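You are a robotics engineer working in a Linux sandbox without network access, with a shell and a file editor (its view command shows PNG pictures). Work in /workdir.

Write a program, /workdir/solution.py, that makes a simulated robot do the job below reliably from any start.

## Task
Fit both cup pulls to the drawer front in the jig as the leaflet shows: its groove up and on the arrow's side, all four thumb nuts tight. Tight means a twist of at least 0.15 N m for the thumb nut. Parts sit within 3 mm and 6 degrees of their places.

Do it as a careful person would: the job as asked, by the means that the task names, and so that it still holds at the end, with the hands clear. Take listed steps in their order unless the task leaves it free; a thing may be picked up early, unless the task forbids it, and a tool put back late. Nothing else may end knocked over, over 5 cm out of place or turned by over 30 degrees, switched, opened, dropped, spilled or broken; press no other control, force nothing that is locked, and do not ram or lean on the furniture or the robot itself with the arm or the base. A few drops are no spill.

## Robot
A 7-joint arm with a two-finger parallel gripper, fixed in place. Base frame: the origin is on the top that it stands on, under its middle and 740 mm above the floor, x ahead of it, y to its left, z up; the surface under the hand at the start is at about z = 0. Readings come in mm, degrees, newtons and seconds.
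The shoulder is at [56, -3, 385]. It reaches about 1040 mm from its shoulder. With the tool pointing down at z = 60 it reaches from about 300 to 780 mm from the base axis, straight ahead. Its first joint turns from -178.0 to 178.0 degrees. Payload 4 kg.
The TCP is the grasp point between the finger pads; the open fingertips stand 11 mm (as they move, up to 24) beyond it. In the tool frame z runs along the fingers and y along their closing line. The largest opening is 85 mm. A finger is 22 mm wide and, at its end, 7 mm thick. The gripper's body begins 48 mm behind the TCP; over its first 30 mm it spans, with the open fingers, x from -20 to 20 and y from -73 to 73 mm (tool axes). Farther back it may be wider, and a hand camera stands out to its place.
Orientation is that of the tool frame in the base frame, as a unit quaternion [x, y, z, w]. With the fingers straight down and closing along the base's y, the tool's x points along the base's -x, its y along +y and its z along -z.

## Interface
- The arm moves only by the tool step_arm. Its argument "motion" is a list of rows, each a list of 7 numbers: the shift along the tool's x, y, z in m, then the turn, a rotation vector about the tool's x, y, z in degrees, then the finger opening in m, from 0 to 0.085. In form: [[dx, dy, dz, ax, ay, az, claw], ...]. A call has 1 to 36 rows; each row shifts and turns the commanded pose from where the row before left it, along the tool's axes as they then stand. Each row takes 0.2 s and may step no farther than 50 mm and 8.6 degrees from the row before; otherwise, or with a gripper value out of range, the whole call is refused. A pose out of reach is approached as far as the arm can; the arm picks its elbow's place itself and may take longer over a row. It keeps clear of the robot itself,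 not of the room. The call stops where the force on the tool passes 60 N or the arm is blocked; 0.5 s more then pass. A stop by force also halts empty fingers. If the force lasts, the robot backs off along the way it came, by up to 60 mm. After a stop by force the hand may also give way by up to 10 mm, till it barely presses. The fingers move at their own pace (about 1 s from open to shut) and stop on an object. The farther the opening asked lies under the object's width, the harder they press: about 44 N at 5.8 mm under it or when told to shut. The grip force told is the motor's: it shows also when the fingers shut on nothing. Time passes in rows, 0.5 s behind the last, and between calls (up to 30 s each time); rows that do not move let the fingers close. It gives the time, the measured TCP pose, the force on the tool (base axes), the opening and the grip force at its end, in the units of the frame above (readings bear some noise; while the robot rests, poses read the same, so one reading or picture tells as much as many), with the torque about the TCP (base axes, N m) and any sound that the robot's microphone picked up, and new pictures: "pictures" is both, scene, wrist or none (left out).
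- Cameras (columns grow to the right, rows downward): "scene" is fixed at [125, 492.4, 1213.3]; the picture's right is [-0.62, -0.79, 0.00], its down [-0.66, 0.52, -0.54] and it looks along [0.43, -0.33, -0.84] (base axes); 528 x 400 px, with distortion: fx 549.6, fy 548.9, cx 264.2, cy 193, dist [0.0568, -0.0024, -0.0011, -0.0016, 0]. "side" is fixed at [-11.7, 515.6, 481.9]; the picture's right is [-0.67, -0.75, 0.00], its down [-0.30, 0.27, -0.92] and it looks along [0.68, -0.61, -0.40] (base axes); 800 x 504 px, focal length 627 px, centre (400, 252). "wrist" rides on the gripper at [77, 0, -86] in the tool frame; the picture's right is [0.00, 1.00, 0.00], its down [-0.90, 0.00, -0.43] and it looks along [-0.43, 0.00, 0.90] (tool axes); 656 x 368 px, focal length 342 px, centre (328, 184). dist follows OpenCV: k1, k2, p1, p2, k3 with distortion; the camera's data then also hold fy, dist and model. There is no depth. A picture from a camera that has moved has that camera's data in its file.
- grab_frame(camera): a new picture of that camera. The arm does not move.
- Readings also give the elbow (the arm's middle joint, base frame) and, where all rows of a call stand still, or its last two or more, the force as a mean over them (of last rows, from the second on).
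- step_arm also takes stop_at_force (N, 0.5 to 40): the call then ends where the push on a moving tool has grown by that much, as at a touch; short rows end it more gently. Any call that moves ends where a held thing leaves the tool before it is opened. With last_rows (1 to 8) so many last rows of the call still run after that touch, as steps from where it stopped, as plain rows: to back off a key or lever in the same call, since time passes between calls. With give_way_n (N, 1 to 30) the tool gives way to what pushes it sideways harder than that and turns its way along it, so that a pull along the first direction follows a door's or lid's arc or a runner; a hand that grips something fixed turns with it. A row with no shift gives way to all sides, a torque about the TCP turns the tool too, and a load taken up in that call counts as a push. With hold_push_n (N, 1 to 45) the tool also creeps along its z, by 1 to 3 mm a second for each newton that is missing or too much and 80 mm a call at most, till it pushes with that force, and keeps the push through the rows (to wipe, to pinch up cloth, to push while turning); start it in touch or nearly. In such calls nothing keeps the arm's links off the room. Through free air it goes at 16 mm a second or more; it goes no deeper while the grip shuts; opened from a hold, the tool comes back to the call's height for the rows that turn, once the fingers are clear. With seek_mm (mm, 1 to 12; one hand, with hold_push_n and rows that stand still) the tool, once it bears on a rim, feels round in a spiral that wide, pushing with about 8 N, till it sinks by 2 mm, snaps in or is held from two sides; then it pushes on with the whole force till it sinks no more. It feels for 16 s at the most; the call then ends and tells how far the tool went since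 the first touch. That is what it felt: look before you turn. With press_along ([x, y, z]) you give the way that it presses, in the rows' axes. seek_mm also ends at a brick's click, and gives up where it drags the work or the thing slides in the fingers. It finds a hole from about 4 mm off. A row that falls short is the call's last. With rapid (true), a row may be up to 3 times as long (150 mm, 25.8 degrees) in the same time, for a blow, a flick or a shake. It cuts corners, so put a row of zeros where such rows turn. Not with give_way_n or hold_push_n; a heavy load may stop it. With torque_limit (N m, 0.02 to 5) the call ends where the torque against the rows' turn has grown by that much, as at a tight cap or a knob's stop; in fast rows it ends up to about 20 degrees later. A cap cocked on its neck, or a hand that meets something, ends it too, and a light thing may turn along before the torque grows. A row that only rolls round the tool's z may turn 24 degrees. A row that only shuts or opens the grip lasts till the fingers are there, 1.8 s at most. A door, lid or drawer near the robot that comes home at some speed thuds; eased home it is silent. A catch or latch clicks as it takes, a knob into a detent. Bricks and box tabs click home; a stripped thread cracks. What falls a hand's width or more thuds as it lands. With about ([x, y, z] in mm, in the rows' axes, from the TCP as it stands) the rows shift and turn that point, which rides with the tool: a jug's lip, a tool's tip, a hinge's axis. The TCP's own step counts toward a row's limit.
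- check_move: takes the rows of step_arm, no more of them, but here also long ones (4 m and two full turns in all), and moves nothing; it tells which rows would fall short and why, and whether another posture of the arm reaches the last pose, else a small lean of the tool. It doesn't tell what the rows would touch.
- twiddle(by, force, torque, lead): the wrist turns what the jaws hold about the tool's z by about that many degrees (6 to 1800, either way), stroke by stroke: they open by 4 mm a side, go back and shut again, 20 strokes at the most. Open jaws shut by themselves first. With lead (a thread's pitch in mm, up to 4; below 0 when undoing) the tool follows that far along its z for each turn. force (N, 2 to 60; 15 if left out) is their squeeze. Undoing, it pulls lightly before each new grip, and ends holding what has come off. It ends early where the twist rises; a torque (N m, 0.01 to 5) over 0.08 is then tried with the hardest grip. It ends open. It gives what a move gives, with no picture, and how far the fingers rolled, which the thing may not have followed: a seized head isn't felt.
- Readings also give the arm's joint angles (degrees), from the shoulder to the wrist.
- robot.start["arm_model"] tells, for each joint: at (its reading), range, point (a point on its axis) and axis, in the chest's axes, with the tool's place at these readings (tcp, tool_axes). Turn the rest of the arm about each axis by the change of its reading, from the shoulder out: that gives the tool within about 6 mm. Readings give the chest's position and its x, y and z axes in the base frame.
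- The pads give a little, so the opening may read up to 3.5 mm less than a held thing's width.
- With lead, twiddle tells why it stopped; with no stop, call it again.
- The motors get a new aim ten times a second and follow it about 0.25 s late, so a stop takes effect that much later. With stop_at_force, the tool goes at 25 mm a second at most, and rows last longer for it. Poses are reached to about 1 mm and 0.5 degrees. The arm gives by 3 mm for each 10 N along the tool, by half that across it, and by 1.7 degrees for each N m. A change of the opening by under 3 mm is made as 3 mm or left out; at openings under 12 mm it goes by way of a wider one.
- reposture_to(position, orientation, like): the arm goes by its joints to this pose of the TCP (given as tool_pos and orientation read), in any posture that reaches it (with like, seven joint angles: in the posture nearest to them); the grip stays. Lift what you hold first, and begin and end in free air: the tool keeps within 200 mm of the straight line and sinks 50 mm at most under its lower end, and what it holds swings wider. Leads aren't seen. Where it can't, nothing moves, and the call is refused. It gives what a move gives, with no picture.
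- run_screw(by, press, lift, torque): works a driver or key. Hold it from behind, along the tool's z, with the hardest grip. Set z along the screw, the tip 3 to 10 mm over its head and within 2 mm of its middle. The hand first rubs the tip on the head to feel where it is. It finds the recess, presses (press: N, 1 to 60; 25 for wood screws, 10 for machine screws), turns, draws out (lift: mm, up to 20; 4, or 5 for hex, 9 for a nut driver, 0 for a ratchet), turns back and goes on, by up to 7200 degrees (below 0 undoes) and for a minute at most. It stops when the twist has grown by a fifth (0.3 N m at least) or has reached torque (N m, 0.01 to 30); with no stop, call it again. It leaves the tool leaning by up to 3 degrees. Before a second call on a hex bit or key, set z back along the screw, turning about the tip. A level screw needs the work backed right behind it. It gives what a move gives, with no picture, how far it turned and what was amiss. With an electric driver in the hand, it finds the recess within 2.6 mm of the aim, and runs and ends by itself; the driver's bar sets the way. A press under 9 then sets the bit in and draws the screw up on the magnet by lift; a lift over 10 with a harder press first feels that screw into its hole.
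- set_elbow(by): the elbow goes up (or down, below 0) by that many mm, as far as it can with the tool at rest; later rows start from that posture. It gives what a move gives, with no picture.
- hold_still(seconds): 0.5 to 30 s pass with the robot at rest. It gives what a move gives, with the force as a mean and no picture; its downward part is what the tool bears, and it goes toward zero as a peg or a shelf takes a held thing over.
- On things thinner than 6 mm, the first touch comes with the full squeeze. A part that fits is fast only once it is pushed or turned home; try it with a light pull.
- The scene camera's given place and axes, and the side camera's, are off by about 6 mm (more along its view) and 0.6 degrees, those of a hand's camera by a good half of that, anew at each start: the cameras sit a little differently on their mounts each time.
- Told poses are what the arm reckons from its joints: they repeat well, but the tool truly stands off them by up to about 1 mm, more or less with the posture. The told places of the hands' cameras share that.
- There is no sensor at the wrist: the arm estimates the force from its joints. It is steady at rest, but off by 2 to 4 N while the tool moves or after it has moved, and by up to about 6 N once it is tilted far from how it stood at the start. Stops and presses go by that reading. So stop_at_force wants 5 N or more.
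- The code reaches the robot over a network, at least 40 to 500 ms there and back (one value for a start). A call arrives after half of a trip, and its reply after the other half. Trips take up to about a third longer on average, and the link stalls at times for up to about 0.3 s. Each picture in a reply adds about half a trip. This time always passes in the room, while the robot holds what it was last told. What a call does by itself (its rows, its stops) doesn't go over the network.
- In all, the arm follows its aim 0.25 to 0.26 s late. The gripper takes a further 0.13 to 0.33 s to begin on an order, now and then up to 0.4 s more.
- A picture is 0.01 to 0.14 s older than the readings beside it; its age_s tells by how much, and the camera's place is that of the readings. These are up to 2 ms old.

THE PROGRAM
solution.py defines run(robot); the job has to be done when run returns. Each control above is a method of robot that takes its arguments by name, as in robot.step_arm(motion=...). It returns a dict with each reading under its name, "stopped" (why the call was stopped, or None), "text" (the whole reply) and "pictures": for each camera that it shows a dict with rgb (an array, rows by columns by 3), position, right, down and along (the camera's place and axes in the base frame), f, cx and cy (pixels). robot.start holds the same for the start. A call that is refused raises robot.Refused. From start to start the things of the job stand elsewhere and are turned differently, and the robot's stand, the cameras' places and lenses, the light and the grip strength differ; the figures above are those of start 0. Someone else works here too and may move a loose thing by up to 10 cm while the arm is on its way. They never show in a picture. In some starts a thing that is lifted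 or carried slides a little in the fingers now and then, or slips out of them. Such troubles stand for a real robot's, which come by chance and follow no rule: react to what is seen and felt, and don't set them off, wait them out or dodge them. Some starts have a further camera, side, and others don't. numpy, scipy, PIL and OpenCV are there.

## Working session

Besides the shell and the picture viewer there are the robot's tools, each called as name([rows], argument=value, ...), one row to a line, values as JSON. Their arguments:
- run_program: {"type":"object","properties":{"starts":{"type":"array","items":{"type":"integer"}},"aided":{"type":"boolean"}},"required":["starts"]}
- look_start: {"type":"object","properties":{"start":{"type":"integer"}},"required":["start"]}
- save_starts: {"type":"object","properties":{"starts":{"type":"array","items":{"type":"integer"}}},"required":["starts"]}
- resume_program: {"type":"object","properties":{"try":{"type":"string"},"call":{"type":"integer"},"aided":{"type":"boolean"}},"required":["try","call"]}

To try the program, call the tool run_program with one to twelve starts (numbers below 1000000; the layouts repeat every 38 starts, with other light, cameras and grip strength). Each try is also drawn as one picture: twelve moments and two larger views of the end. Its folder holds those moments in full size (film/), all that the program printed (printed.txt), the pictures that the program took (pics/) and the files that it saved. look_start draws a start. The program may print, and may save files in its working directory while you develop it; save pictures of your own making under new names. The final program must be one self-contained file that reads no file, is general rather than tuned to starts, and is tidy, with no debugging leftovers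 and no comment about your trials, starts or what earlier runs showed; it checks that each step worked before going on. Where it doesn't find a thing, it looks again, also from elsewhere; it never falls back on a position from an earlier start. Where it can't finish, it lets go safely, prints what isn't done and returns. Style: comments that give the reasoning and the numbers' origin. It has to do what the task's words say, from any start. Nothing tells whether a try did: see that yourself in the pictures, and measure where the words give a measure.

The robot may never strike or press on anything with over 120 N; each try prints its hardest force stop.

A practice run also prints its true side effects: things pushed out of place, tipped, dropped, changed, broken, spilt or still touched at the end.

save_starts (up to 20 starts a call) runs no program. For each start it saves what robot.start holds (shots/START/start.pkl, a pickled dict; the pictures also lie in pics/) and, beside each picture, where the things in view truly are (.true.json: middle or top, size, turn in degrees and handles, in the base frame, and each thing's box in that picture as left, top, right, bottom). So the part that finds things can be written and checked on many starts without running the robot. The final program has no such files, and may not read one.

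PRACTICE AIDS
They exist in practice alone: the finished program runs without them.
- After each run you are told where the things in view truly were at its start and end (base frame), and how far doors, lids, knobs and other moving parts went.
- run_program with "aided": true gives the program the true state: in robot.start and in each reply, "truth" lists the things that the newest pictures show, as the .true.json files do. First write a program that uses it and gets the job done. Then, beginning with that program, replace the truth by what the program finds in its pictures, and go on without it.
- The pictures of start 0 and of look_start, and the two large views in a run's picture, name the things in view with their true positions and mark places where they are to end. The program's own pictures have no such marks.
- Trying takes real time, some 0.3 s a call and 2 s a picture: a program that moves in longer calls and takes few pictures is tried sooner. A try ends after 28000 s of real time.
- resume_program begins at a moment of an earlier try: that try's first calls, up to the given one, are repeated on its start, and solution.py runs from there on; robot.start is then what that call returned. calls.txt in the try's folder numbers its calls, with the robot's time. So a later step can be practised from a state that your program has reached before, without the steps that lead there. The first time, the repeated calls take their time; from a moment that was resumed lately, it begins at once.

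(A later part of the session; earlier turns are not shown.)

run_program(starts=[112,113,114,115,116,117,118,119,120,121,122,123])

```text
start 112: the program ran to its end; ended at 1513 s after 296 calls; force stops 0; side effects: none; picture: runs/048_start112/film.png
truly, at the start (base frame, mm): drawer front middle [600.0, -143.0, 27.0], turned -180.0 degrees; copper cup pull middle [865.0, -90.0, 41.0], turned -180.0 degrees; copper cup pull middle [865.0, 25.0, 41.0], turned -180.0 degrees; thick washer middle [365.0, -110.0, 19.0], turned -180.0 degrees; thick washer middle [305.0, -110.0, 19.0], turned -180.0 degrees; thick washer middle [365.0, -55.0, 19.0], turned -180.0 degrees; thick washer middle [305.0, -55.0, 19.0], turned -180.0 degrees; thumb nut middle [375.0, 33.0, 16.0], turned -35.0 degrees; thumb nut middle [305.0, 15.0, 16.0], turned 180.0 degrees; thumb nut middle [365.0, 75.0, 16.0], turned 180.0 degrees; thumb nut middle [305.0, 75.0, 16.0], turned 180.0 degrees; drawer leaflet middle [566.0, -329.0, 133.0], turned 172.0 degrees
truly, at the end (base frame, mm): drawer front middle [601.0, -41.0, 63.0], turned 180.0 degrees; copper cup pull middle [674.0, -40.0, 57.0], turned 179.0 degrees; copper cup pull middle [525.0, -40.0, 57.0], turned 179.0 degrees; thick washer middle [642.0, -47.0, 72.0], turned -179.0 degrees; thick washer middle [493.0, -46.0, 72.0], turned 178.0 degrees; thick washer middle [707.0, -47.0, 72.0], turned -175.0 degrees; thick washer middle [557.0, -47.0, 72.0], turned -159.0 degrees; thumb nut middle [706.0, -47.0, 80.0], turned -21.0 degrees; thumb nut middle [557.0, -46.0, 80.0], turned 164.0 degrees; thumb nut middle [642.0, -46.0, 80.0], turned 151.0 degrees; thumb nut middle [493.0, -46.0, 80.0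], turned 146.0 degrees; pull jig middle [600.0, -40.0, 32.0], turned 180.0 degrees; drawer project board middle [600.0, -20.0, 19.0], turned 180.0 degrees
Done.

start 113: the program ran to its end; ended at 1564 s after 291 calls; force stops 0; side effects: none; picture: runs/048_start113/film.png
truly, at the start (base frame, mm): drawer front middle [600.0, -43.0, 27.0], turned -180.0 degrees; copper cup pull middle [865.0, 10.0, 41.0], turned -180.0 degrees; copper cup pull middle [865.0, 125.0, 41.0], turned -180.0 degrees; thick washer middle [365.0, -10.0, 19.0], turned -180.0 degrees; thick washer middle [305.0, -10.0, 19.0], turned -180.0 degrees; thick washer middle [365.0, 45.0, 19.0], turned -180.0 degrees; thick washer middle [305.0, 45.0, 19.0], turned -180.0 degrees; thumb nut middle [365.0, 115.0, 16.0], turned 180.0 degrees; thumb nut middle [305.0, 115.0, 16.0], turned 180.0 degrees; thumb nut middle [365.0, 175.0, 16.0], turned 180.0 degrees; thumb nut middle [305.0, 175.0, 16.0], turned 180.0 degrees; drawer leaflet middle [685.0, -264.0, 133.0], turned 175.0 degrees; pull jig middle [600.0, 60.0, 32.0], turned -180.0 degrees
truly, at the end (base frame, mm): drawer front middle [601.0, 60.0, 63.0], turned -180.0 degrees; copper cup pull middle [675.0, 60.0, 57.0], turned 179.0 degrees; copper cup pull middle [526.0, 60.0, 57.0], turned 180.0 degrees; thick washer middle [644.0, 54.0, 72.0], turned -165.0 degrees; thick washer middle [494.0, 54.0, 72.0], turned -166.0 degrees; thick washer middle [707.0, 53.0, 72.0], turned -165.0 degrees; thick washer middle [558.0, 54.0, 72.0], turned -165.0 degrees; thumb nut middle [707.0, 54.0, 80.0], turned 142.0 degrees; thumb nut middle [643.0, 54.0, 80.0], turned 131.0 degrees; thumb nut middle [558.0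, 54.0, 80.0], turned 135.0 degrees; thumb nut middle [494.0, 54.0, 80.0], turned 133.0 degrees; pull jig middle [600.0, 60.0, 32.0], turned 180.0 degrees; drawer project board middle [600.0, 80.0, 19.0], turned 180.0 degrees
Done.

start 114: the program ran to its end; ended at 1620 s after 314 calls; force stops 0; side effects: none; picture: runs/048_start114/film.png
truly, at the start (base frame, mm): drawer front middle [650.0, -143.0, 27.0], turned 180.0 degrees; copper cup pull middle [944.0, -77.0, 30.0], turned -102.0 degrees; copper cup pull middle [915.0, 25.0, 41.0], turned 180.0 degrees; thick washer middle [415.0, -110.0, 19.0], turned 180.0 degrees; thick washer middle [355.0, -110.0, 19.0], turned 180.0 degrees; thick washer middle [415.0, -55.0, 19.0], turned 180.0 degrees; thick washer middle [355.0, -55.0, 19.0], turned 180.0 degrees; thumb nut middle [415.0, 15.0, 16.0], turned 180.0 degrees; thumb nut middle [355.0, 15.0, 16.0], turned 180.0 degrees; thumb nut middle [415.0, 75.0, 16.0], turned 180.0 degrees; thumb nut middle [355.0, 75.0, 16.0], turned 180.0 degrees; pull jig middle [650.0, -40.0, 32.0], turned -180.0 degrees; drawer project board middle [650.0, -20.0, 19.0], turned -180.0 degrees
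truly, at the end (base frame, mm): drawer front middle [650.0, -41.0, 63.0], turned 180.0 degrees; copper cup pull middle [575.0, -40.0, 57.0], turned 180.0 degrees; copper cup pull middle [724.0, -41.0, 57.0], turned 180.0 degrees; thick washer middle [693.0, -47.0, 72.0], turned 165.0 degrees; thick washer middle [543.0, -47.0, 72.0], turned 164.0 degrees; thick washer middle [757.0, -47.0, 72.0], turned 166.0 degrees; thick washer middle [607.0, -47.0, 72.0], turned 171.0 degrees; thumb nut middle [756.0, -47.0, 80.0], turned 146.0 degrees; thumb nut middle [543.0, -46.0, 80.0], turned 142.0 degrees; thumb nut middle [692.0, -46.0, 80.0], turned 126.0 degrees; thumb nut middle [607.0, -47.0, 80.0], turned 127.0 degrees; pull jig middle [650.0, -40.0, 32.0], turned 180.0 degrees; drawer project board middle [650.0, -20.0, 19.0], turned 180.0 degrees
Done.

start 115: the program ran to its end; ended at 1539 s after 322 calls; force stops 0; side effects: none; picture: runs/048_start115/film.png
truly, at the start (base frame, mm): drawer front middle [650.0, -93.0, 27.0], turned -180.0 degrees; copper cup pull middle [915.0, -40.0, 41.0], turned -180.0 degrees; copper cup pull middle [915.0, 75.0, 41.0], turned -180.0 degrees; thick washer middle [415.0, -60.0, 19.0], turned -180.0 degrees; thick washer middle [355.0, -60.0, 19.0], turned -180.0 degrees; thick washer middle [415.0, -5.0, 19.0], turned -180.0 degrees; thick washer middle [355.0, -5.0, 19.0], turned -180.0 degrees; thumb nut middle [415.0, 65.0, 16.0], turned 180.0 degrees; thumb nut middle [355.0, 65.0, 16.0], turned 180.0 degrees; thumb nut middle [398.0, 141.0, 16.0], turned -94.0 degrees; thumb nut middle [355.0, 125.0, 16.0], turned 180.0 degrees; drawer leaflet middle [688.0, -314.0, 133.0], turned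 178.0 degrees; pull jig middle [650.0, 10.0, 32.0], turned -180.0 degrees; drawer project board middle [650.0, 30.0, 19.0], turned -180.0 degrees
truly, at the end (base frame, mm): drawer front middle [650.0, 10.0, 63.0], turned 180.0 degrees; copper cup pull middle [725.0, 10.0, 57.0], turned 179.0 degrees; copper cup pull middle [575.0, 10.0, 57.0], turned 180.0 degrees; thick washer middle [693.0, 4.0, 72.0], turned -180.0 degrees; thick washer middle [543.0, 4.0, 72.0], turned 177.0 degrees; thick washer middle [757.0, 4.0, 72.0], turned 180.0 degrees; thick washer middle [607.0, 4.0, 72.0], turned -180.0 degrees; thumb nut middle [757.0, 3.0, 80.0], turned 156.0 degrees; thumb nut middle [607.0, 4.0, 80.0], turned 144.0 degrees; thumb nut middle [693.0, 4.0, 80.0], turned -138.0 degrees; thumb nut middle [543.0, 5.0, 80.0], turned 129.0 degrees; pull jig middle [650.0, 10.0, 32.0], turned 180.0 degrees; drawer project board middle [650.0, 30.0, 19.0], turned 180.0 degrees
Done.

start 116: the program ran to its end; ended at 1620 s after 320 calls; force stops 0; side effects: none; picture: runs/048_start116/film.png
truly, at the start (base frame, mm): drawer front middle [650.0, -143.0, 27.0], turned -180.0 degrees; copper cup pull middle [915.0, -90.0, 41.0], turned -180.0 degrees; copper cup pull middle [915.0, 25.0, 41.0], turned -180.0 degrees; thick washer middle [415.0, -110.0, 19.0], turned -180.0 degrees; thick washer middle [355.0, -110.0, 19.0], turned -180.0 degrees; thick washer middle [415.0, -55.0, 19.0], turned -180.0 degrees; thick washer middle [355.0, -55.0, 19.0], turned -180.0 degrees; thumb nut middle [415.0, 15.0, 16.0], turned 180.0 degrees; thumb nut middle [355.0, 15.0, 16.0], turned 180.0 degrees; thumb nut middle [417.0, 60.0, 16.0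], turned 44.0 degrees; thumb nut middle [355.0, 75.0, 16.0], turned 180.0 degrees
truly, at the end (base frame, mm): drawer front middle [651.0, -41.0, 63.0], turned 180.0 degrees; copper cup pull middle [725.0, -40.0, 57.0], turned 180.0 degrees; copper cup pull middle [575.0, -40.0, 57.0], turned 180.0 degrees; thick washer middle [693.0, -46.0, 72.0], turned 178.0 degrees; thick washer middle [543.0, -46.0, 72.0], turned 167.0 degrees; thick washer middle [757.0, -47.0, 72.0], turned 165.0 degrees; thick washer middle [607.0, -46.0, 72.0], turned 166.0 degrees; thumb nut middle [757.0, -47.0, 80.0], turned 177.0 degrees; thumb nut middle [693.0, -46.0, 80.0], turned 135.0 degrees; thumb nut middle [607.0, -46.0, 80.0], turned -19.0 degrees; thumb nut middle [543.0, -46.0, 80.0], turned 117.0 degrees; pull jig middle [650.0, -40.0, 32.0], turned 180.0 degrees; drawer project board middle [650.0, -20.0, 19.0], turned 180.0 degrees
Done.

start 117: the program ran to its end; ended at 1526 s after 315 calls; force stops 0; side effects: none; picture: runs/048_start117/film.png
truly, at the start (base frame, mm): drawer front middle [600.0, -43.0, 27.0], turned -180.0 degrees; copper cup pull middle [865.0, 10.0, 41.0], turned -180.0 degrees; copper cup pull middle [865.0, 125.0, 41.0], turned -180.0 degrees; thick washer middle [365.0, -10.0, 19.0], turned -180.0 degrees; thick washer middle [305.0, -10.0, 19.0], turned -180.0 degrees; thick washer middle [365.0, 45.0, 19.0], turned -180.0 degrees; thick washer middle [305.0, 45.0, 19.0], turned -180.0 degrees; thumb nut middle [365.0, 115.0, 16.0], turned 180.0 degrees; thumb nut middle [305.0, 115.0, 16.0], turned 180.0 degrees; thumb nut middle [365.0, 175.0, 16.0], turned 180.0 degrees; thumb nut middle [305.0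, 175.0, 16.0], turned 180.0 degrees; pull jig middle [600.0, 60.0, 32.0], turned -180.0 degrees; drawer project board middle [600.0, 80.0, 19.0], turned -180.0 degrees
truly, at the end (base frame, mm): drawer front middle [601.0, 59.0, 63.0], turned -180.0 degrees; copper cup pull middle [675.0, 60.0, 57.0], turned 180.0 degrees; copper cup pull middle [525.0, 60.0, 57.0], turned 180.0 degrees; thick washer middle [643.0, 53.0, 72.0], turned 176.0 degrees; thick washer middle [493.0, 53.0, 72.0], turned -170.0 degrees; thick washer middle [707.0, 54.0, 72.0], turned -179.0 degrees; thick washer middle [557.0, 53.0, 72.0], turned -178.0 degrees; thumb nut middle [707.0, 54.0, 80.0], turned 129.0 degrees; thumb nut middle [557.0, 54.0, 80.0], turned 122.0 degrees; thumb nut middle [643.0, 54.0, 80.0], turned 122.0 degrees; thumb nut middle [493.0, 54.0, 80.0], turned 121.0 degrees; pull jig middle [600.0, 60.0, 32.0], turned 180.0 degrees; drawer project board middle [600.0, 80.0, 19.0], turned 180.0 degrees
Done.

start 118: the program ran to its end; ended at 1598 s after 305 calls; force stops 0; side effects: none; picture: runs/048_start118/film.png
truly, at the start (base frame, mm): drawer front middle [600.0, -193.0, 27.0], turned -180.0 degrees; copper cup pull middle [865.0, -140.0, 41.0], turned -180.0 degrees; copper cup pull middle [865.0, -25.0, 41.0], turned -180.0 degrees; thick washer middle [365.0, -160.0, 19.0], turned -180.0 degrees; thick washer middle [305.0, -160.0, 19.0], turned -180.0 degrees; thick washer middle [365.0, -105.0, 19.0], turned -180.0 degrees; thick washer middle [305.0, -105.0, 19.0], turned -180.0 degrees; thumb nut middle [365.0, -35.0, 16.0], turned 180.0 degrees; thumb nut middle [305.0, -35.0, 16.0], turned 180.0 degrees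; thumb nut middle [365.0, 25.0, 16.0], turned 180.0 degrees; thumb nut middle [305.0, 25.0, 16.0], turned 180.0 degrees
truly, at the end (base frame, mm): drawer front middle [600.0, -90.0, 63.0], turned 179.0 degrees; copper cup pull middle [674.0, -90.0, 57.0], turned 180.0 degrees; copper cup pull middle [524.0, -89.0, 57.0], turned 180.0 degrees; thick washer middle [643.0, -96.0, 72.0], turned -173.0 degrees; thick washer middle [493.0, -95.0, 72.0], turned 161.0 degrees; thick washer middle [707.0, -96.0, 72.0], turned 165.0 degrees; thick washer middle [557.0, -95.0, 72.0], turned 164.0 degrees; thumb nut middle [642.0, -96.0, 80.0], turned 142.0 degrees; thumb nut middle [556.0, -95.0, 80.0], turned 152.0 degrees; thumb nut middle [706.0, -96.0, 80.0], turned 133.0 degrees; thumb nut middle [492.0, -95.0, 80.0], turned 138.0 degrees; pull jig middle [600.0, -90.0, 32.0], turned 180.0 degrees; drawer project board middle [600.0, -70.0, 19.0], turned 180.0 degrees
Done.

start 119: the program ran to its end; ended at 1582 s after 300 calls; force stops 0; side effects: none; picture: runs/048_start119/film.png
truly, at the start (base frame, mm): drawer front middle [650.0, -143.0, 27.0], turned -180.0 degrees; copper cup pull middle [915.0, -90.0, 41.0], turned -180.0 degrees; copper cup pull middle [915.0, 25.0, 41.0], turned -180.0 degrees; thick washer middle [415.0, -110.0, 19.0], turned -180.0 degrees; thick washer middle [355.0, -110.0, 19.0], turned -180.0 degrees; thick washer middle [415.0, -55.0, 19.0], turned -180.0 degrees; thick washer middle [355.0, -55.0, 19.0], turned -180.0 degrees; thumb nut middle [415.0, 15.0, 16.0], turned 180.0 degrees; thumb nut middle [355.0, 15.0, 16.0], turned 180.0 degrees; thumb nut middle [402.0, 65.0, 16.0], turned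 88.0 degrees; thumb nut middle [345.0, 59.0, 16.0], turned 58.0 degrees; pull jig middle [650.0, -40.0, 32.0], turned -180.0 degrees; drawer project board middle [650.0, -20.0, 19.0], turned -180.0 degrees
truly, at the end (base frame, mm): drawer front middle [650.0, -41.0, 63.0], turned -180.0 degrees; copper cup pull middle [725.0, -40.0, 57.0], turned -180.0 degrees; copper cup pull middle [575.0, -40.0, 57.0], turned -180.0 degrees; thick washer middle [693.0, -46.0, 72.0], turned 180.0 degrees; thick washer middle [543.0, -47.0, 72.0], turned -178.0 degrees; thick washer middle [757.0, -46.0, 72.0], turned -180.0 degrees; thick washer middle [607.0, -47.0, 72.0], turned 175.0 degrees; thumb nut middle [543.0, -46.0, 80.0], turned 143.0 degrees; thumb nut middle [693.0, -46.0, 80.0], turned 144.0 degrees; thumb nut middle [757.0, -46.0, 80.0], turned 45.0 degrees; thumb nut middle [607.0, -46.0, 80.0], turned 13.0 degrees; pull jig middle [650.0, -40.0, 32.0], turned 180.0 degrees; drawer project board middle [650.0, -20.0, 19.0], turned 180.0 degrees
Done.

start 120: the program ran to its end; ended at 1465 s after 292 calls; force stops 0; side effects: none; picture: runs/048_start120/film.png
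truly, at the start (base frame, mm): drawer front middle [600.0, -43.0, 27.0], turned -180.0 degrees; copper cup pull middle [865.0, 10.0, 41.0], turned -180.0 degrees; copper cup pull middle [865.0, 125.0, 41.0], turned -180.0 degrees; thick washer middle [365.0, -10.0, 19.0], turned -180.0 degrees; thick washer middle [305.0, -10.0, 19.0], turned -180.0 degrees; thick washer middle [365.0, 45.0, 19.0], turned -180.0 degrees; thick washer middle [305.0, 45.0, 19.0], turned -180.0 degrees; thumb nut middle [365.0, 115.0, 16.0], turned 180.0 degrees; thumb nut middle [305.0, 115.0, 16.0], turned 180.0 degrees; thumb nut middle [357.0, 167.0, 16.0], turned -13.0 degrees; thumb nut middle [305.0, 175.0, 16.0], turned 180.0 degrees; drawer leaflet middle [662.0, -225.0, 133.0], turned -177.0 degrees; pull jig middle [600.0, 60.0, 32.0], turned -180.0 degrees; drawer project board middle [600.0, 80.0, 19.0], turned -180.0 degrees
truly, at the end (base frame, mm): drawer front middle [600.0, 59.0, 63.0], turned -180.0 degrees; copper cup pull middle [675.0, 60.0, 57.0], turned 180.0 degrees; copper cup pull middle [525.0, 60.0, 57.0], turned 180.0 degrees; thick washer middle [643.0, 54.0, 72.0], turned -159.0 degrees; thick washer middle [493.0, 53.0, 72.0], turned -160.0 degrees; thick washer middle [707.0, 53.0, 72.0], turned -165.0 degrees; thick washer middle [557.0, 53.0, 72.0], turned -172.0 degrees; thumb nut middle [707.0, 54.0, 80.0], turned 149.0 degrees; thumb nut middle [557.0, 54.0, 80.0], turned 144.0 degrees; thumb nut middle [643.0, 54.0, 80.0], turned -60.0 degrees; thumb nut middle [493.0, 54.0, 80.0], turned 129.0 degrees; pull jig middle [600.0, 60.0, 32.0], turned 180.0 degrees; drawer project board middle [600.0, 80.0, 19.0], turned 180.0 degrees
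Done.

start 121: the program ran to its end; ended at 1473 s after 301 calls; force stops 0; side effects: none; picture: runs/048_start121/film.png
truly, at the start (base frame, mm): drawer front middle [600.0, -143.0, 27.0], turned -180.0 degrees; copper cup pull middle [865.0, -90.0, 41.0], turned -180.0 degrees; copper cup pull middle [865.0, 25.0, 41.0], turned -180.0 degrees; thick washer middle [365.0, -110.0, 19.0], turned -180.0 degrees; thick washer middle [305.0, -110.0, 19.0], turned -180.0 degrees; thick washer middle [365.0, -55.0, 19.0], turned -180.0 degrees; thick washer middle [305.0, -55.0, 19.0], turned -180.0 degrees; thumb nut middle [365.0, 15.0, 16.0], turned 180.0 degrees; thumb nut middle [305.0, 15.0, 16.0], turned 180.0 degrees; thumb nut middle [365.0, 75.0, 16.0], turned 180.0 degrees; thumb nut middle [305.0, 75.0, 16.0], turned 180.0 degrees; drawer leaflet middle [569.0, -350.0, 133.0], turned -175.0 degrees
truly, at the end (base frame, mm): drawer front middle [600.0, -40.0, 63.0], turned -180.0 degrees; copper cup pull middle [675.0, -40.0, 57.0], turned 180.0 degrees; copper cup pull middle [524.0, -40.0, 57.0], turned 179.0 degrees; thick washer middle [643.0, -46.0, 72.0], turned -157.0 degrees; thick washer middle [492.0, -46.0, 72.0], turned -157.0 degrees; thick washer middle [707.0, -45.0, 72.0], turned -167.0 degrees; thick washer middle [557.0, -47.0, 72.0], turned 179.0 degrees; thumb nut middle [707.0, -46.0, 80.0], turned 141.0 degrees; thumb nut middle [492.0, -45.0, 80.0], turned 146.0 degrees; thumb nut middle [643.0, -46.0, 80.0], turned 132.0 degrees; thumb nut middle [556.0, -46.0, 80.0], turned 135.0 degrees; pull jig middle [600.0, -40.0, 32.0], turned 180.0 degrees; drawer project board middle [600.0, -20.0, 19.0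], turned 180.0 degrees
Done.

start 122: the program ran to its end; ended at 1503 s after 290 calls; force stops 0; side effects: none; picture: runs/048_start122/film.png
truly, at the start (base frame, mm): drawer front middle [650.0, -193.0, 27.0], turned -180.0 degrees; copper cup pull middle [915.0, -140.0, 41.0], turned -180.0 degrees; copper cup pull middle [915.0, -25.0, 41.0], turned -180.0 degrees; thick washer middle [415.0, -160.0, 19.0], turned -180.0 degrees; thick washer middle [355.0, -160.0, 19.0], turned -180.0 degrees; thick washer middle [415.0, -105.0, 19.0], turned -180.0 degrees; thick washer middle [355.0, -105.0, 19.0], turned -180.0 degrees; thumb nut middle [415.0, -35.0, 16.0], turned 180.0 degrees; thumb nut middle [355.0, -35.0, 16.0], turned 180.0 degrees; thumb nut middle [415.0, 25.0, 16.0], turned 180.0 degrees; thumb nut middle [355.0, 25.0, 16.0], turned 180.0 degrees; drawer leaflet middle [634.0, -380.0, 133.0], turned -171.0 degrees; pull jig middle [650.0, -90.0, 32.0], turned -180.0 degrees; drawer project board middle [650.0, -70.0, 19.0], turned -180.0 degrees
truly, at the end (base frame, mm): drawer front middle [650.0, -90.0, 63.0], turned -180.0 degrees; copper cup pull middle [725.0, -91.0, 57.0], turned 180.0 degrees; copper cup pull middle [574.0, -90.0, 57.0], turned 179.0 degrees; thick washer middle [693.0, -97.0, 72.0], turned 164.0 degrees; thick washer middle [543.0, -96.0, 72.0], turned 157.0 degrees; thick washer middle [757.0, -97.0, 72.0], turned 164.0 degrees; thick washer middle [607.0, -97.0, 72.0], turned 164.0 degrees; thumb nut middle [757.0, -97.0, 80.0], turned 148.0 degrees; thumb nut middle [606.0, -96.0, 80.0], turned 147.0 degrees; thumb nut middle [693.0, -96.0, 80.0], turned 145.0 degrees; thumb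 nut middle [542.0, -96.0, 80.0], turned 143.0 degrees; pull jig middle [650.0, -90.0, 32.0], turned 180.0 degrees; drawer project board middle [650.0, -70.0, 19.0], turned 180.0 degrees
Done.

start 123: the program ran to its end; ended at 1564 s after 318 calls; force stops 0; side effects: none; picture: runs/048_start123/film.png
truly, at the start (base frame, mm): drawer front middle [650.0, -193.0, 27.0], turned -180.0 degrees; copper cup pull middle [915.0, -140.0, 41.0], turned -180.0 degrees; copper cup pull middle [915.0, -25.0, 41.0], turned -180.0 degrees; thick washer middle [415.0, -160.0, 19.0], turned -180.0 degrees; thick washer middle [355.0, -160.0, 19.0], turned -180.0 degrees; thick washer middle [415.0, -105.0, 19.0], turned -180.0 degrees; thick washer middle [355.0, -105.0, 19.0], turned -180.0 degrees; thumb nut middle [421.0, -21.0, 16.0], turned 13.0 degrees; thumb nut middle [355.0, -35.0, 16.0], turned 180.0 degrees; thumb nut middle [425.0, 31.0, 16.0], turned -86.0 degrees; thumb nut middle [374.0, 30.0, 16.0], turned -52.0 degrees; pull jig middle [650.0, -90.0, 32.0], turned -180.0 degrees; drawer project board middle [650.0, -70.0, 19.0], turned -180.0 degrees
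truly, at the end (base frame, mm): drawer front middle [650.0, -91.0, 63.0], turned -180.0 degrees; copper cup pull middle [725.0, -90.0, 57.0], turned 180.0 degrees; copper cup pull middle [575.0, -90.0, 57.0], turned 180.0 degrees; thick washer middle [693.0, -96.0, 72.0], turned -159.0 degrees; thick washer middle [543.0, -96.0, 72.0], turned -161.0 degrees; thick washer middle [757.0, -97.0, 72.0], turned 175.0 degrees; thick washer middle [607.0, -96.0, 72.0], turned -179.0 degrees; thumb nut middle [607.0, -96.0, 80.0], turned -16.0 degrees; thumb nut middle [543.0, -96.0, 80.0], turned 156.0 degrees; thumb nut middle [693.0, -96.0, 80.0], turned -5.0 degrees; thumb nut middle [757.0, -97.0, 80.0], turned -78.0 degrees; pull jig middle [650.0, -90.0, 32.0], turned 180.0 degrees; drawer project board middle [650.0, -70.0, 19.0], turned 180.0 degrees
Setback: a move fell short (stopped in row 9: the held thing left the tool; the commanded pose is now the measured one).
Setback: a move fell short (stopped in row 3: the held thing left the tool; the commanded pose is now the measured one).
Done.
```

```bash
cd /workdir/runs; for d in 048_*; do echo $d $(grep -c "torque asked" $d/trace.txt) $(grep -c SETBACK $d/trace.txt) $(grep -c heard $d/trace.txt) $(grep -c " rub" $d/trace.txt) $(grep -c SLID $d/trace.txt); done; grep -h heard 048_*/trace.txt | cut -d' ' -f2- | sort | uniq -c; cd ../dev; cp ../solution.py old/sol_048_logged.py; cat p1_geom.py p3_parts.py
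```

```text
048_start112 8 0 0 0 2
048_start113 8 0 0 1 2
048_start114 8 0 0 3 0
048_start115 8 0 0 2 0
048_start116 8 0 0 2 1
048_start117 8 0 0 2 0
048_start118 8 0 0 0 0
048_start119 8 0 0 0 1
048_start120 8 0 0 1 0
048_start121 8 0 0 1 1
048_start122 8 0 0 0 1
048_start123 8 2 0 0 0
import contextlib
import copy
import functools
import itertools
import math
from collections import Counter, namedtuple

import cv2
import numpy as np
from scipy.spatial import ConvexHull
from scipy.spatial.transform import Rotation


# ------------------------------------------------------------------ poses (mm, degrees)

def frame(at=(0, 0, 0), turn=(0, 0, 0)):
    """A 4 x 4 pose from a position and a rotation vector."""
    pose = np.eye(4)
    pose[:3, :3] = Rotation.from_rotvec(np.asarray(turn, float), degrees=True).as_matrix()
    pose[:3, 3] = at
    return pose


def shift(x=0.0, y=0.0, z=0.0):
    return frame((x, y, z))


def turn(x=0.0, y=0.0, z=0.0):
    return frame(turn=(x, y, z))


def inverse(pose):
    out = np.eye(4)
    out[:3, :3] = pose[:3, :3].T
    out[:3, 3] = -pose[:3, :3].T @ pose[:3, 3]
    return out


def carry(pose, points):
    return np.asarray(points, float) @ pose[:3, :3].T + pose[:3, 3]


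def rotvec(pose):
    return Rotation.from_matrix(pose[:3, :3]).as_rotvec(degrees=True)


def yaw_of(pose):
    return math.degrees(math.atan2(pose[1, 0], pose[0, 0]))


def tilt_of(pose):
    """How far the pose's z stands off the vertical."""
    return math.degrees(math.acos(np.clip(pose[2, 2], -1, 1)))


def wrap(angle, period=360.0):
    return (angle + period / 2) % period - period / 2


def flat(x, y, z, yaw=0.0):
    return frame((x, y, z), (0, 0, yaw))


def raised(pose, by):
    return shift(z=by) @ pose


def between(first, second, share):
    """The pose that share of the way from one pose to another."""
    pose = first @ frame(turn=share * rotvec(inverse(first) @ second))
    pose[:3, 3] = first[:3, 3] + share * (second[:3, 3] - first[:3, 3])
    return pose


def apart(first, second):
    """Distance and angle between two poses."""
    step = inverse(first) @ second
    return np.linalg.norm(step[:3, 3]), np.linalg.norm(rotvec(step))


def beside_by(first, second):
    """The level distance between two poses."""
    return np.linalg.norm(first[:2, 3] - second[:2, 3])


def resting(pose, points, floor):
    """The pose at the height at which a body stands on a floor."""
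    return raised(pose, floor - carry(pose, points)[:, 2].min())


def box(x, y, z):
    return np.array([(a, b, c) for a in x for b in y for c in z], float)


def filled(points, step):
    """A lattice through the box round some points."""
    return box(*(np.linspace(low, high, 1 + math.ceil((high - low) / step))
                 for low, high in zip(points.min(0), points.max(0))))


def skin(body, step):
    """The points of a lattice that lie in a convex body, within a step of its surface."""
    points, planes = filled(body, step), ConvexHull(body).equations
    outside = (points @ planes[:, :3].T + planes[:, 3]).max(1)
    return points[(outside > -step) & (outside < 0.01)]


def hand(x, y, z, yaw=0.0, lean=0.0):
    """A tool pose with the fingers down.  At yaw 0 they close along y and the camera is on
    the far side, which is the middle of the last joint's range.  A lean points them outward."""
    return flat(x, y, z, yaw) @ turn(y=-lean) @ turn(x=180)


def tip_length(opening):
    """How far the fingertips stand beyond the TCP: they swing on links of 57 mm, from 11 mm
    when open to 24 mm when nearly shut."""
    return math.sqrt(57.0 ** 2 - (opening / 2 - 5.5) ** 2) - 32.8



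# ------------------------------------------------------------------ the kit's shapes
# Sizes were measured in calibrated pictures.  The jig's frame lies on the table under its
# middle, with x along it and y towards the arrow.

MAT_Z = 9.0
JIG_BASE_Z = 25.0
RAIL_Z = 17.0                  # the rails under the washers
REST_Z = 38.0                  # the tops of a pull's rest
POCKET_Z = 54.0                # ... and of the jig's blocks
PLATE_Z = 54.5                 # a pull's plate stands a little proud of them
POCKETS = (75.0, -75.0)
STUD_X, STUD_Y, STUD_LENGTH, STUD_RADIUS = 32.0, -6.0, 32.0, 2.5
STUDS = (107.0, 43.0, -43.0, -107.0)
FRONT_WIDTH, FRONT_THICK, HOLE_Y = 58.0, 16.0, -6.0
FRONT_Z = PLATE_Z + FRONT_THICK
STUD_Z = PLATE_Z + STUD_LENGTH
WASHER_WIDTH, WASHER_THICK = 18.0, 3.0
NUT_THICK = 13.0
PITCH = 0.8                    # M5


# The jig has two cradles, each a pair of blocks with a pocket; a pull's rest is a third and a
# fourth.  A cradle's frame lies between the tops of its blocks.
BLOCK_TOP = polygon([(-62, 28), (-62, -28), (-44, -28), (-44, -21.5), (-44, 21.5), (-44, 28)],
                    0, LIGHT, skip=(3,))
CRADLE_EDGES = np.vstack([BLOCK_TOP, moved(turn(z=180), BLOCK_TOP)])
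CRADLE = [box((side * 44, side * 62), (-28, 28), (0,)) for side in (-1, 1)]
JIG_EDGES = np.vstack([moved(shift(x, 0, POCKET_Z), CRADLE_EDGES) for x in POCKETS])
JIG_BASE = box((-160, 160), (-40, 40), (JIG_BASE_Z,))
MAT = box((-360, 360), (-140, 180), (MAT_Z,))
LEAFLET_Y = -190.0             # its foot comes no nearer

# A pull's frame lies in the middle of its plate's stud side; its cup opens towards +y.
PLATE = np.array([(side * x, y, z) for side in (-1, 1) for z in (-3, 0)
                  for x, y in ((52.5, 21), (52.5, -16.5), (48, -21))], float)
CUP = np.array([(43 * math.cos(a) * math.cos(b), 20 - 39 * math.sin(b),
                 -3 - 22 * math.sin(a) * math.cos(b))
                for a in np.linspace(0, math.pi, 19) for b in np.linspace(0, 1.5, 6)])


def stud_body(x, y, foot, tip):
    return turned_body(x, y, (STUD_RADIUS, foot), (STUD_RADIUS, tip - 1), (1.7, tip))


PULL_STUDS = [stud_body(x, STUD_Y, 0, STUD_LENGTH) for x in (-STUD_X, STUD_X)]
PULL = np.vstack([PLATE, CUP, *PULL_STUDS])


def pull_edges(eye):
    copper = np.vstack([beside(silhouette(PLATE, eye, COPPER), CUP, eye, -0.5),
                        beside(silhouette(CUP, eye, COPPER), PLATE, eye)])
    studs = np.vstack([silhouette(stud, eye, STEEL, 1.5) for stud in PULL_STUDS])
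    if eye[2] < 0:
        studs = beside(beside(studs, PLATE, eye), CUP, eye)
    for stud in PULL_STUDS:
        copper = beside(copper, stud, eye)
    return np.vstack([copper, studs])


# The front's frame lies in the middle of its grooved face; the groove is on the +y side.
FRONT = box((-150, 150), (-FRONT_WIDTH / 2, FRONT_WIDTH / 2), (-FRONT_THICK, 0))


def front_edges(eye):
    """The marks and the rim of the face that is turned to the eye.  The grooved face is bare
    wood like the sides, so there only those edges count that hide the side behind them."""
    half = FRONT_WIDTH / 2
    corners = [(-150, -half), (150, -half), (150, half), (-150, half)]
    if eye[2] < 0:
        edges = [polygon(corners, 0, BLUE, 4), *(circle(x, -HOLE_Y, 0, 3.1, DARK) for x in STUDS)]
        return moved(shift(z=-FRONT_THICK) @ turn(x=180), np.vstack(edges))
    shown = [i for i, out in enumerate((-eye[1] - half, eye[0] - 150, eye[1] - half, -eye[0] - 150))
             if out > -2]
    edges = [polygon([(-150, 18), (150, 18), (150, 23), (-150, 23)], 0, DARK, 4, skip=(1, 3)),
             *(circle(x, HOLE_Y, 0, 3.1, DARK, 20) for x in STUDS)]
    if len(shown) < 4:
        edges.append(polygon(corners, 0, LIGHT, 3, skip=shown))
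    return np.vstack(edges)


# A washer's or nut's frame lies in the middle of its top.
WASHER = turned_body(0, 0, (WASHER_WIDTH / 2, -WASHER_THICK), (WASHER_WIDTH / 2, 0))
STUD_OVER_WASHER = stud_body(0, 0, 0, STUD_Z - FRONT_Z - WASHER_THICK)
NUT_HEAD = turned_body(0, 0, (10.2, -9), (10.85, -8.3), (10.85, -0.7), (10.2, 0))
NUT_COLLAR = turned_body(0, 0, (7.0, -NUT_THICK), (7.0, -9))


def steepness(eye):
    """The sine of the eye's height over the plane of a frame's x and y."""
    return abs(eye[2]) / np.linalg.norm(eye)


def near_rim(eye, z, radius, tone, span):
    """The part of a circle that is turned to the eye."""
    middle = math.degrees(math.atan2(eye[1], eye[0]))
    return circle(0, 0, z, radius, tone, round(radius * span / 80), middle - span / 2, span)


def washer_edges(eye):
    """What of it stands upright mirrors the ground.  So only the rims of a face are clear when
    it lies, and only the upper side and the bore when it stands on its edge."""
    face, radius = -WASHER_THICK * (eye[2] < 0), WASHER_WIDTH / 2
    edges = [circle(0, 0, face, 3, ANY, 12)] if steepness(eye) > 0.2 else []
    if steepness(eye) > 0.6:
        return np.vstack([circle(0, 0, face, radius, ANY, 38), *edges])
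    return np.vstack([*(near_rim(eye, z, radius, ANY, 140) for z in (0, -WASHER_THICK)), *edges])


def nut_edges(eye):
    """The outline of head and collar and, in the face that is turned to the eye, the bore and
    the near rim, which tells the two faces apart."""
    edges = [beside(silhouette(body, eye, ANY, 1.5), other, eye, 0.3)
             for body, other in itertools.permutations((NUT_HEAD, NUT_COLLAR))]
    for face, radius, tone in ((shift(), 10.5, ANY), (shift(z=-NUT_THICK) @ turn(x=180), 7, LIGHT)):
        over = carry(inverse(face), eye)
        if over[2] > 0.3 * np.linalg.norm(eye):
            rim = near_rim(over, 0, radius, tone, 120)
            edges.append(moved(face, np.vstack([circle(0, 0, 0, 2.7, DARK, 20), rim])))
    return np.vstack(edges)


def stud_edges(eye):
    """A stud's sides, in a frame at its tip.  Its ends are lost in gleam and dark."""
    edges = silhouette(stud_body(0, 0, -12, 0), eye, STEEL, 0.8)
    return edges[np.abs(edges[:, 5]) > 0.9]
```

```bash
cd /workdir/dev; cat p5_arm.py; sed -n 261,470p p6_kinds.py; sed -n 1,32p p8_job.py
```

```text
# ------------------------------------------------------------------ the arm

OPEN = 85.0
# The links' lengths, from the robot's arm model.
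SHOULDER = np.array((60.0, 0.0, 385.0))
UPPER_ARM, FOREARM, HAND_LENGTH = 421.0, 314.0, 310.0
# Over the middle of the arm's reach, and higher than the leaflet.
ABOVE = hand(600, 0, 380, lean=25)


class Setback(Exception):
    """A step went wrong in a way that another try may mend."""


def bearing_of(pose):
    return math.degrees(math.atan2(pose[1, 3], pose[0, 3] - SHOULDER[0]))


def swung(pose, angle):
    """The pose with the first joint turned on by an angle."""
    return shift(*SHOULDER) @ turn(z=angle) @ shift(*-SHOULDER) @ pose


def in_front(pose):
    """Whether a spot lies ahead of the robot, and a hand's width clear of its column."""
    return abs(bearing_of(pose)) < 80 and beside_by(pose, shift(*SHOULDER)) > 150


def roll_of(pose):
    """How far the hand is rolled from the middle of the last joint's range."""
    x_axis, y_axis = (inverse(hand(0, 0, 0, bearing_of(pose))) @ pose)[:2, :2].T
    return math.degrees(math.atan2(x_axis[1] - y_axis[0], x_axis[0] + y_axis[1]))


def lean_of(pose):
    return 180 - tilt_of(pose)


def reachable(pose):
    """Whether the arm gets there with its elbow up.  The elbow's range lets the wrist be 243 to
    735 mm from the shoulder, and the wrist bends by 117 degrees; a margin is kept to each."""
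    wrist = carry(pose, (0, 0, -HAND_LENGTH)) - SHOULDER
    span = np.linalg.norm(wrist)
    if not (260 < span < 724 and in_front(pose)):
        return False
    along = wrist / span
    up = np.array((0, 0, 1)) - along * along[2]
    foot = (span ** 2 + UPPER_ARM ** 2 - FOREARM ** 2) / (2 * span)
    elbow = along * foot + up / np.linalg.norm(up) * math.sqrt(UPPER_ARM ** 2 - foot ** 2)
    bend = math.degrees(math.acos(np.clip((wrist - elbow) @ pose[:3, 2] / FOREARM, -1, 1)))
    return bend < 100 and abs(roll_of(pose)) < 150


def way_between(first, second):
    """Poses along a way that bends round the robot's column, about a row apart.  Halfway the
    hand has the mean roll, so it never turns through the last joint's end."""
    swing = bearing_of(second) - bearing_of(first)
    half = (roll_of(second) - roll_of(first)) / 2
    last = swung(second, -swing)
    middle = between(first @ turn(z=half), last @ turn(z=-half), 0.5)
    distance, angle = apart(first, swung(middle, swing / 2))
    shares = np.linspace(0, 1, 2 + int(max(distance / 22, angle / 7)))
    way = [*(between(first, middle, share) for share in shares[:-1]),
           *(between(middle, last, share) for share in shares)]
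    return [swung(pose, angle) for pose, angle in zip(way, np.linspace(0, swing, len(way)))]


@functools.cache
def hand_points(opening):
    """Points that fill the fingers, the gripper's body, the camera and the wrist."""
    bulk = [box((-22, 22), (-73, 73), (-78, -48)), box((45, 100), (-48, 48), (-110, -72))]
    wrist = turned_body(0, 0, *((48, z) for z in range(-80, -330, -20)))
    return np.vstack([*(filled(corners, 4) for corners in finger_boxes(opening)),
                      *(filled(corners, 8) for corners in bulk), wrist])


class Arm:
    """Takes the hand to poses in the base frame.  Rows are steps from the commanded pose,
    which isn't told, so it is tracked here as aim."""

    def __init__(self, robot):
        self.robot = robot
        self.claw, self.strength = OPEN, 0.0
        self.note(robot.start)
        self.aim = self.pose

    def note(self, reply):
        self.reply = reply
        self.pose = tool_pose(reply)
        self.width = reply["grip_width"]
        self.strength = max(self.strength, reply["gripper_force"])
        return reply

    def use(self, control, **arguments):
        """Calls a control that leaves the commanded pose where it ends."""
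        try:
            self.note(getattr(self.robot, control)(**arguments))
        except self.robot.Refused as refusal:
            raise Setback(f"{control} was refused ({refusal})") from None
        self.aim = self.pose
        if control == "twiddle":
            self.claw = min(self.width, OPEN)
        return self.reply

    def rows(self, goals, step, swing):
        rows, at = [], self.aim
        for goal in goals:
            distance, angle = apart(at, goal)
            count = max(1, math.ceil(distance / step), math.ceil(angle / swing))
            for pose in [between(at, goal, (k + 1) / count) for k in range(count)]:
                change = inverse(at) @ pose
                row = [*change[:3, 3] / 1000, *rotvec(change), self.claw / 1000]
                rows.append(([float(value) for value in row], pose))
                at = pose
        return rows

    def move(self, *goals, claw=None, step=40.0, still=0, pictures="none", **options):
        """Goes through the goals, step mm a row; tells whether nothing stopped it."""
        self.claw = self.claw if claw is None else float(np.clip(claw, 0, OPEN))
        goals = goals or (self.aim,)
        rows = self.rows([*goals, *[goals[-1]] * still], step, min(8.0, step))
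        while rows:
            batch, rows = rows[:36], rows[36:]
            self.note(self.robot.step_arm(motion=[row for row, _ in batch],
                                          pictures="none" if rows else pictures, **options))
            self.aim = batch[-1][1]
            # A pose out of reach is approached without a stop.
            if self.reply["stopped"] or max(apart(self.aim, self.pose)) > 6:
                self.aim = self.pose
                return False
        return True

    def rise(self):
        """Goes straight up, out of the way of all on the table, as far as it can."""
        self.move(raised(self.pose, max(ABOVE[2, 3] - self.pose[2, 3], 0)))

    def straighten(self):
        """Goes up and, by its joints, to a posture with the elbow up and each joint in mid
        range.  If it finds no way there, it carries on as it stands."""
        self.rise()
        with contextlib.suppress(Setback):
            self.use("reposture_to", like=[0, 20, 0, 100, 0, 35, 0], position=ABOVE[:3, 3].tolist(),
                     orientation=Rotation.from_matrix(ABOVE[:3, :3]).as_quat().tolist())

    def rest(self, trust):
        """Draws the tracked aim towards the pose read in free air.  A stop leaves it up to 2 mm
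        off, whereas each reading has a chance part of 0.2 mm, so it goes only part of the way."""
        self.aim = between(self.aim, self.pose, trust)

    def settle(self, goal):
        """Stands finely at a pose.  The motors ignore changes of about a millimetre, so each
        correction goes by way of a point 4 mm higher."""
        for trust in (0.7, 0.5, 0.4, 0.3):
            if not self.move(raised(goal, 4), goal, still=1):
                return False
            self.rest(trust)
            if beside_by(self.pose, goal) < 0.35 and apart(self.pose, goal)[1] < 0.25:
                break
        return True

    def grip(self, opening):
        self.move(claw=opening, still=1)
        return self.width
        return np.sum(is_steel(colours) | view.glaring(colours)) > 0.7 * len(colours)

    def find(self, view, jig):
        found = []
        for z in jig[2, 3] + WASHER_THICK + np.array((RAIL_Z, MAT_Z - 4, FRONT_Z)):
            for spot in washer_spots(view, z):
                pose = self.fit([view], [flat(*spot, z)], (3, 3, 6, 0, 0, 0), NEAR[1:])
                if pose is not None and not any(view.in_line(pose, other) for other in found):
                    found.append(pose)
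        return found

    def find_dropped(self, view, jig):
        """On its edge, by its gleaming top.  The studs and the jig's lettering gleam as well."""
        found = []
        for pixel, floor in itertools.product(gleams(view), (MAT_Z, FRONT_Z)):
            top = view.on_plane(pixel, jig[2, 3] + floor + WASHER_WIDTH)
            stances = [flat(*top, yaw) @ turn(x=90) @ shift(0, -WASHER_WIDTH / 2, WASHER_THICK / 2)
                       for yaw in range(0, 180, 15)]
            pose = self.fit([view], stances, (3, 1, 3, 5, 10, 0), NEAR[1:])
            if (pose is not None and lies_over(pose, jig, JIG_BASE, 7) == (floor == FRONT_Z)
                    and not over_stud(pose, jig, 4)):
                found.append(pose)
        return found


class Nut(Disc):
    name, bodies = "thumb nut", [NUT_HEAD, NUT_COLLAR]
    edges, colour = map(staticmethod, (nut_edges, is_brass))
    rim, depths = 9.0, {5.5: 0, 2.5: 15, 0.5: 60}
    home, lead_in = (STUD_Y, FRONT_Z + WASHER_THICK + NUT_THICK), STUD_Z - FRONT_Z - WASHER_THICK
    # Its bore takes 7.5 mm of the stud before the thread begins.  Once 3 mm down it stays
    # there, for it might lift all with it.
    short, entered = lead_in - 7.5, 4.5
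    play = (9.0, 9.0, 9.5, 10.0, 10.0, 360.0)
    # It rights itself from up to 30 degrees, and keeps on its side from 72 to 116.
    drops = rolled((0, 0), (20, 0), (90, 90), (105, 90), (180, 180))

    def lookalikes(self, pose):
        """Its head is the same either way up, and the bore in the collar mimics a tilt."""
        head = pose @ shift(z=-self.rim / 2)
        return [stance @ turn(x=roll) @ shift(z=self.rim / 2)
                for stance in (head, shift(*head[:3, 3])) for roll in (0, 180)]

    def find(self, view, jig):
        tilts = [turn(), turn(x=180), *(turn(z=yaw) @ turn(x=roll) for roll in (45, 90, 135)
                                        for yaw in range(0, 360, 30))]
        stances = [resting(pose, self.points, jig[2, 3] + floor)
                   for floor in (MAT_Z, FRONT_Z + WASHER_THICK) for pose in tilts]
        return find_by_colour(view, self, stances, (3, 3, 4, 12, 12, 0))


PULLS, FRONTS, WASHERS, NUTS = KINDS = Pull(), Front(), Washer(), Nut()


class Place(namedtuple("Place", "kind x")):
    """Where along the jig a part belongs."""

    def pose(self, jig):
        return jig @ shift(self.x, *self.kind.home)

    def __str__(self):
        return f"the {self.kind.name} at {self.x:+.0f} mm along the jig"


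# In the leaflet's order.
PLACES = [*(Place(PULLS, x) for x in POCKETS), FRONT_PLACE := Place(FRONTS, 0.0),
          *(Place(WASHERS, x) for x in STUDS), *(Place(NUTS, x) for x in STUDS)]


class Room:
    """A height map of what stands on the table, in cells of 2 mm."""
    CORNER, CELL, SIZE = np.array((0.0, -600.0)), 2.0, 600

    def __init__(self, jig):
        self.jig = jig
        self.places = np.stack(np.meshgrid(*self.CORNER[:, None]
                                           + self.CELL * np.arange(self.SIZE)), -1)
        # The leaflet leans back, and behind it is the wall; one slope stands for both.
        behind = (jig[:2, 3] - self.places) @ jig[:2, 1] + LEAFLET_Y
        self.height = np.float32(jig[2, 3] + np.maximum(2 * behind, 0))
        self.grown = {}
        self.add(jig, [MAT, JIG_BASE])
        for x in POCKETS:
            self.add(jig @ shift(x, 0, POCKET_Z), CRADLE)

    def cells(self, points):
        cells = np.round((points[..., :2] - self.CORNER) / self.CELL)
        return np.clip(cells, 0, self.SIZE - 1).astype(np.int32)

    def cover(self, where, top):
        self.height[where] = np.maximum(self.height[where], top)
        self.grown = {}

    def footprint(self, points):
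        mask = np.zeros(self.height.shape, np.uint8)
        return cv2.fillConvexPoly(mask, cv2.convexHull(self.cells(points)), 1) > 0

    def add(self, pose, bodies):
        for body in bodies:
            points = carry(pose, body)
            self.cover(self.footprint(points), points[:, 2].max())

    def add_rails(self, views, part):
        """Takes all on the mat that is coloured in every view, but for the part, as a rail."""
        top = self.jig[2, 3] + RAIL_Z
        where = self.footprint(carry(self.jig, MAT * (0.97, 0.93, 1)))
        points = np.column_stack([self.places[where], np.full(where.sum(), top)])
        rail = np.full(len(points), bool(views))
        for view in views:
            view.hide(part, 1)
            pixels = view.project(points)
            rail &= view.usable(pixels)
            columns, rows = np.round(pixels[rail]).astype(int).T
            rail[rail] = sum(hues(view.smooth[rows, columns])) > 0.35
        where[where] = rail
        self.cover(where, top)

    def gap(self, points, margin):
        """How far the points are above all that lies within the margin beside them."""
        if margin not in self.grown:
            size = 2 * round(margin / self.CELL) + 1
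            disc = cv2.getStructuringElement(cv2.MORPH_ELLIPSE, (size, size))
            self.grown[margin] = cv2.dilate(self.height, disc)
        columns, rows = self.cells(points).T
        return np.min(points[:, 2] - self.grown[margin][rows, columns])

    def hidden(self, pose, eye):
        """The share of a ring of 9 mm round a spot that the eye can't see."""
        ring = circle(*pose[:3, 3], 9, ANY, 8)[:, :3]
        sights = ring + np.linspace(0.04, 0.5, 40)[:, None, None] * (eye - ring)
        columns, rows = np.moveaxis(self.cells(sights), -1, 0)
        return np.mean((sights[..., 2] < self.height[rows, columns]).any(0))

    def strain(self, part, grip, margins=()):
        """What it costs to have the hand at a part with this grip; infinite if it can't be.
        Each margin that the hand doesn't keep adds to it."""
        tool = part @ grip.pose
        if lean_of(tool) > 50 or not reachable(tool):
            return math.inf
        way_in = [tool @ shift(z=-grip.back * share) for share in (0, 0.3, 0.6, 1)]
        if not reachable(way_in[-1]) or not reachable(raised(tool, 70)):
            return math.inf
        points = np.vstack([carry(tool, hand_points(grip.width)),
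                            *(carry(pose, hand_points(grip.opening)) for pose in way_in)])
        # A touch of about 1 mm is within what the map can tell, and the way in is guarded.
        if self.gap(points, 0) < -1.5:
            return math.inf
        tight = 5 * (self.gap(points, 2) < -0.7) + sum(self.gap(points, m) < -1 for m in margins)
        return lean_of(tool) + 0.15 * abs(roll_of(tool)) + 12 * tight

    def spare_poses(self, kind):
        """Poses on the free strip of the mat in which a part may be let go, each with the pose
        that it then takes."""
        floor, points = self.jig[2, 3] + MAT_Z, filled(kind.points, 8)
        for x, yaw, (let_go, lying) in itertools.product((-110, 0, 110), range(0, 360, 45),
                                                         kind.drops):
            spot = self.jig @ flat(x, 112, MAT_Z, yaw)
            if self.gap(carry(spot, carry(lying, points) * (1, 1, 0)), 20) > -5:
                yield (resting(spot @ let_go, kind.points, floor + 3),
                       resting(spot @ lying, kind.points, floor))

    def best_end(self, grip, ends):
        """Of poses that each have a cost, the cheapest to be at with a grip, and its full cost."""
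        return min(((cost + self.strain(end, grip), end) for cost, end in ends),
                   key=lambda way: way[0], default=(math.inf, None))

    def best_way(self, aspects, grips, ends):
        """The least strained way to take a part and bring it to one of the ends: the part's
        aspect, the grip and the end."""
        takes = [(grip.cost + lean, part, grip) for part in aspects
                 for grip in grips if (lean := lean_of(part @ grip.pose)) <= 50]
        least, way, onward = math.inf, None, {}
        for floor, part, grip in sorted(takes, key=lambda take: take[0]):
            if floor >= least:
                break
            cost = grip.cost + self.strain(part, grip, (4, 8))
            if cost < least:
                if id(grip) not in onward:
                    onward[id(grip)] = self.best_end(grip, ends)
                rest, end = onward[id(grip)]
                if cost + rest < least:
                    least, way = cost + rest, (part, grip, end)
        return way

    def plan(self, kind, pose, home):
        """The first move of the shortest way home, and whether it is the last.  A part that
        lies askew or in a corner is laid on the mat in better stances, to be taken anew."""
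        aspects, grips = kind.aspects(pose), kind.grips
        cornered = all(self.strain(part, grip) == math.inf for grip in grips for part in aspects)
        if cornered:
            grips = [grip for grip in kind.makeshifts if self.strain(pose, grip) < math.inf]
            if not grips:
                return None
        ends = [(0, end) for end in kind.aspects(home)]
        for regrips in range(4):
            if regrips:
                onward = [(grip.cost + self.best_end(grip, ends)[0], grip) for grip in kind.grips]
                onward = [(cost, grip) for cost, grip in onward if cost < math.inf]
                ends = [(min((cost + self.strain(lying, grip) for cost, grip in onward),
                             default=math.inf) + apart(let_go, lying)[1], let_go)
                        for let_go, lying in self.spare_poses(kind)]
                ends = [(cost, end) for cost, end in ends if cost < math.inf]
            if (regrips or not cornered) and (way := self.best_way(aspects, grips, ends)):
                return *way, not regrips
        return None


# ------------------------------------------------------------------ the job

TRIES = 8         # at each step
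MOVES = 5         # of a part in one try: a nut that lies upside down needs three
TOUCH = 6.0       # N; the arm's estimate of the force is off by up to 4 N
SQUEEZE = 40.0    # N; about the hardest grip
TWIST = 0.3       # N m; twice what the task asks for
PROOF = 0.165     # N m; a tenth over it, for a hand that is too weak for more
# N m for each newton of grip.  At 0.01 the pads slide round a nut without telling.
PAD_HOLD = 0.0085

# Points that cover a disc of 3.5 mm evenly (a sunflower's pattern), to be run through in twos.
STROKES = np.array([(1.2 + 0.1 * k) * np.array((math.sin(2.4 * k), math.cos(2.4 * k)))
                    for k in range(24)]).reshape(-1, 2, 2)


class Job:
    def __init__(self, robot):
        self.bench = Bench(robot)
        self.arm = self.bench.arm
        self.tight, self.tried_again = set(), set()

    # -------------------------------------------------------------- taking a part

    def reach_for(self, kind, pose, tool, grip):
        """Brings the open fingers round a part; gives how far the tool stands off its aim."""
        bench = self.bench
        view = bench.go(tool @ shift(z=-grip.back), grip.opening)
        # A last look from close by, since it may have been moved while the arm was on its way.
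        # If it has been measured there anew after such a miss, it is only hard to see from here.
```

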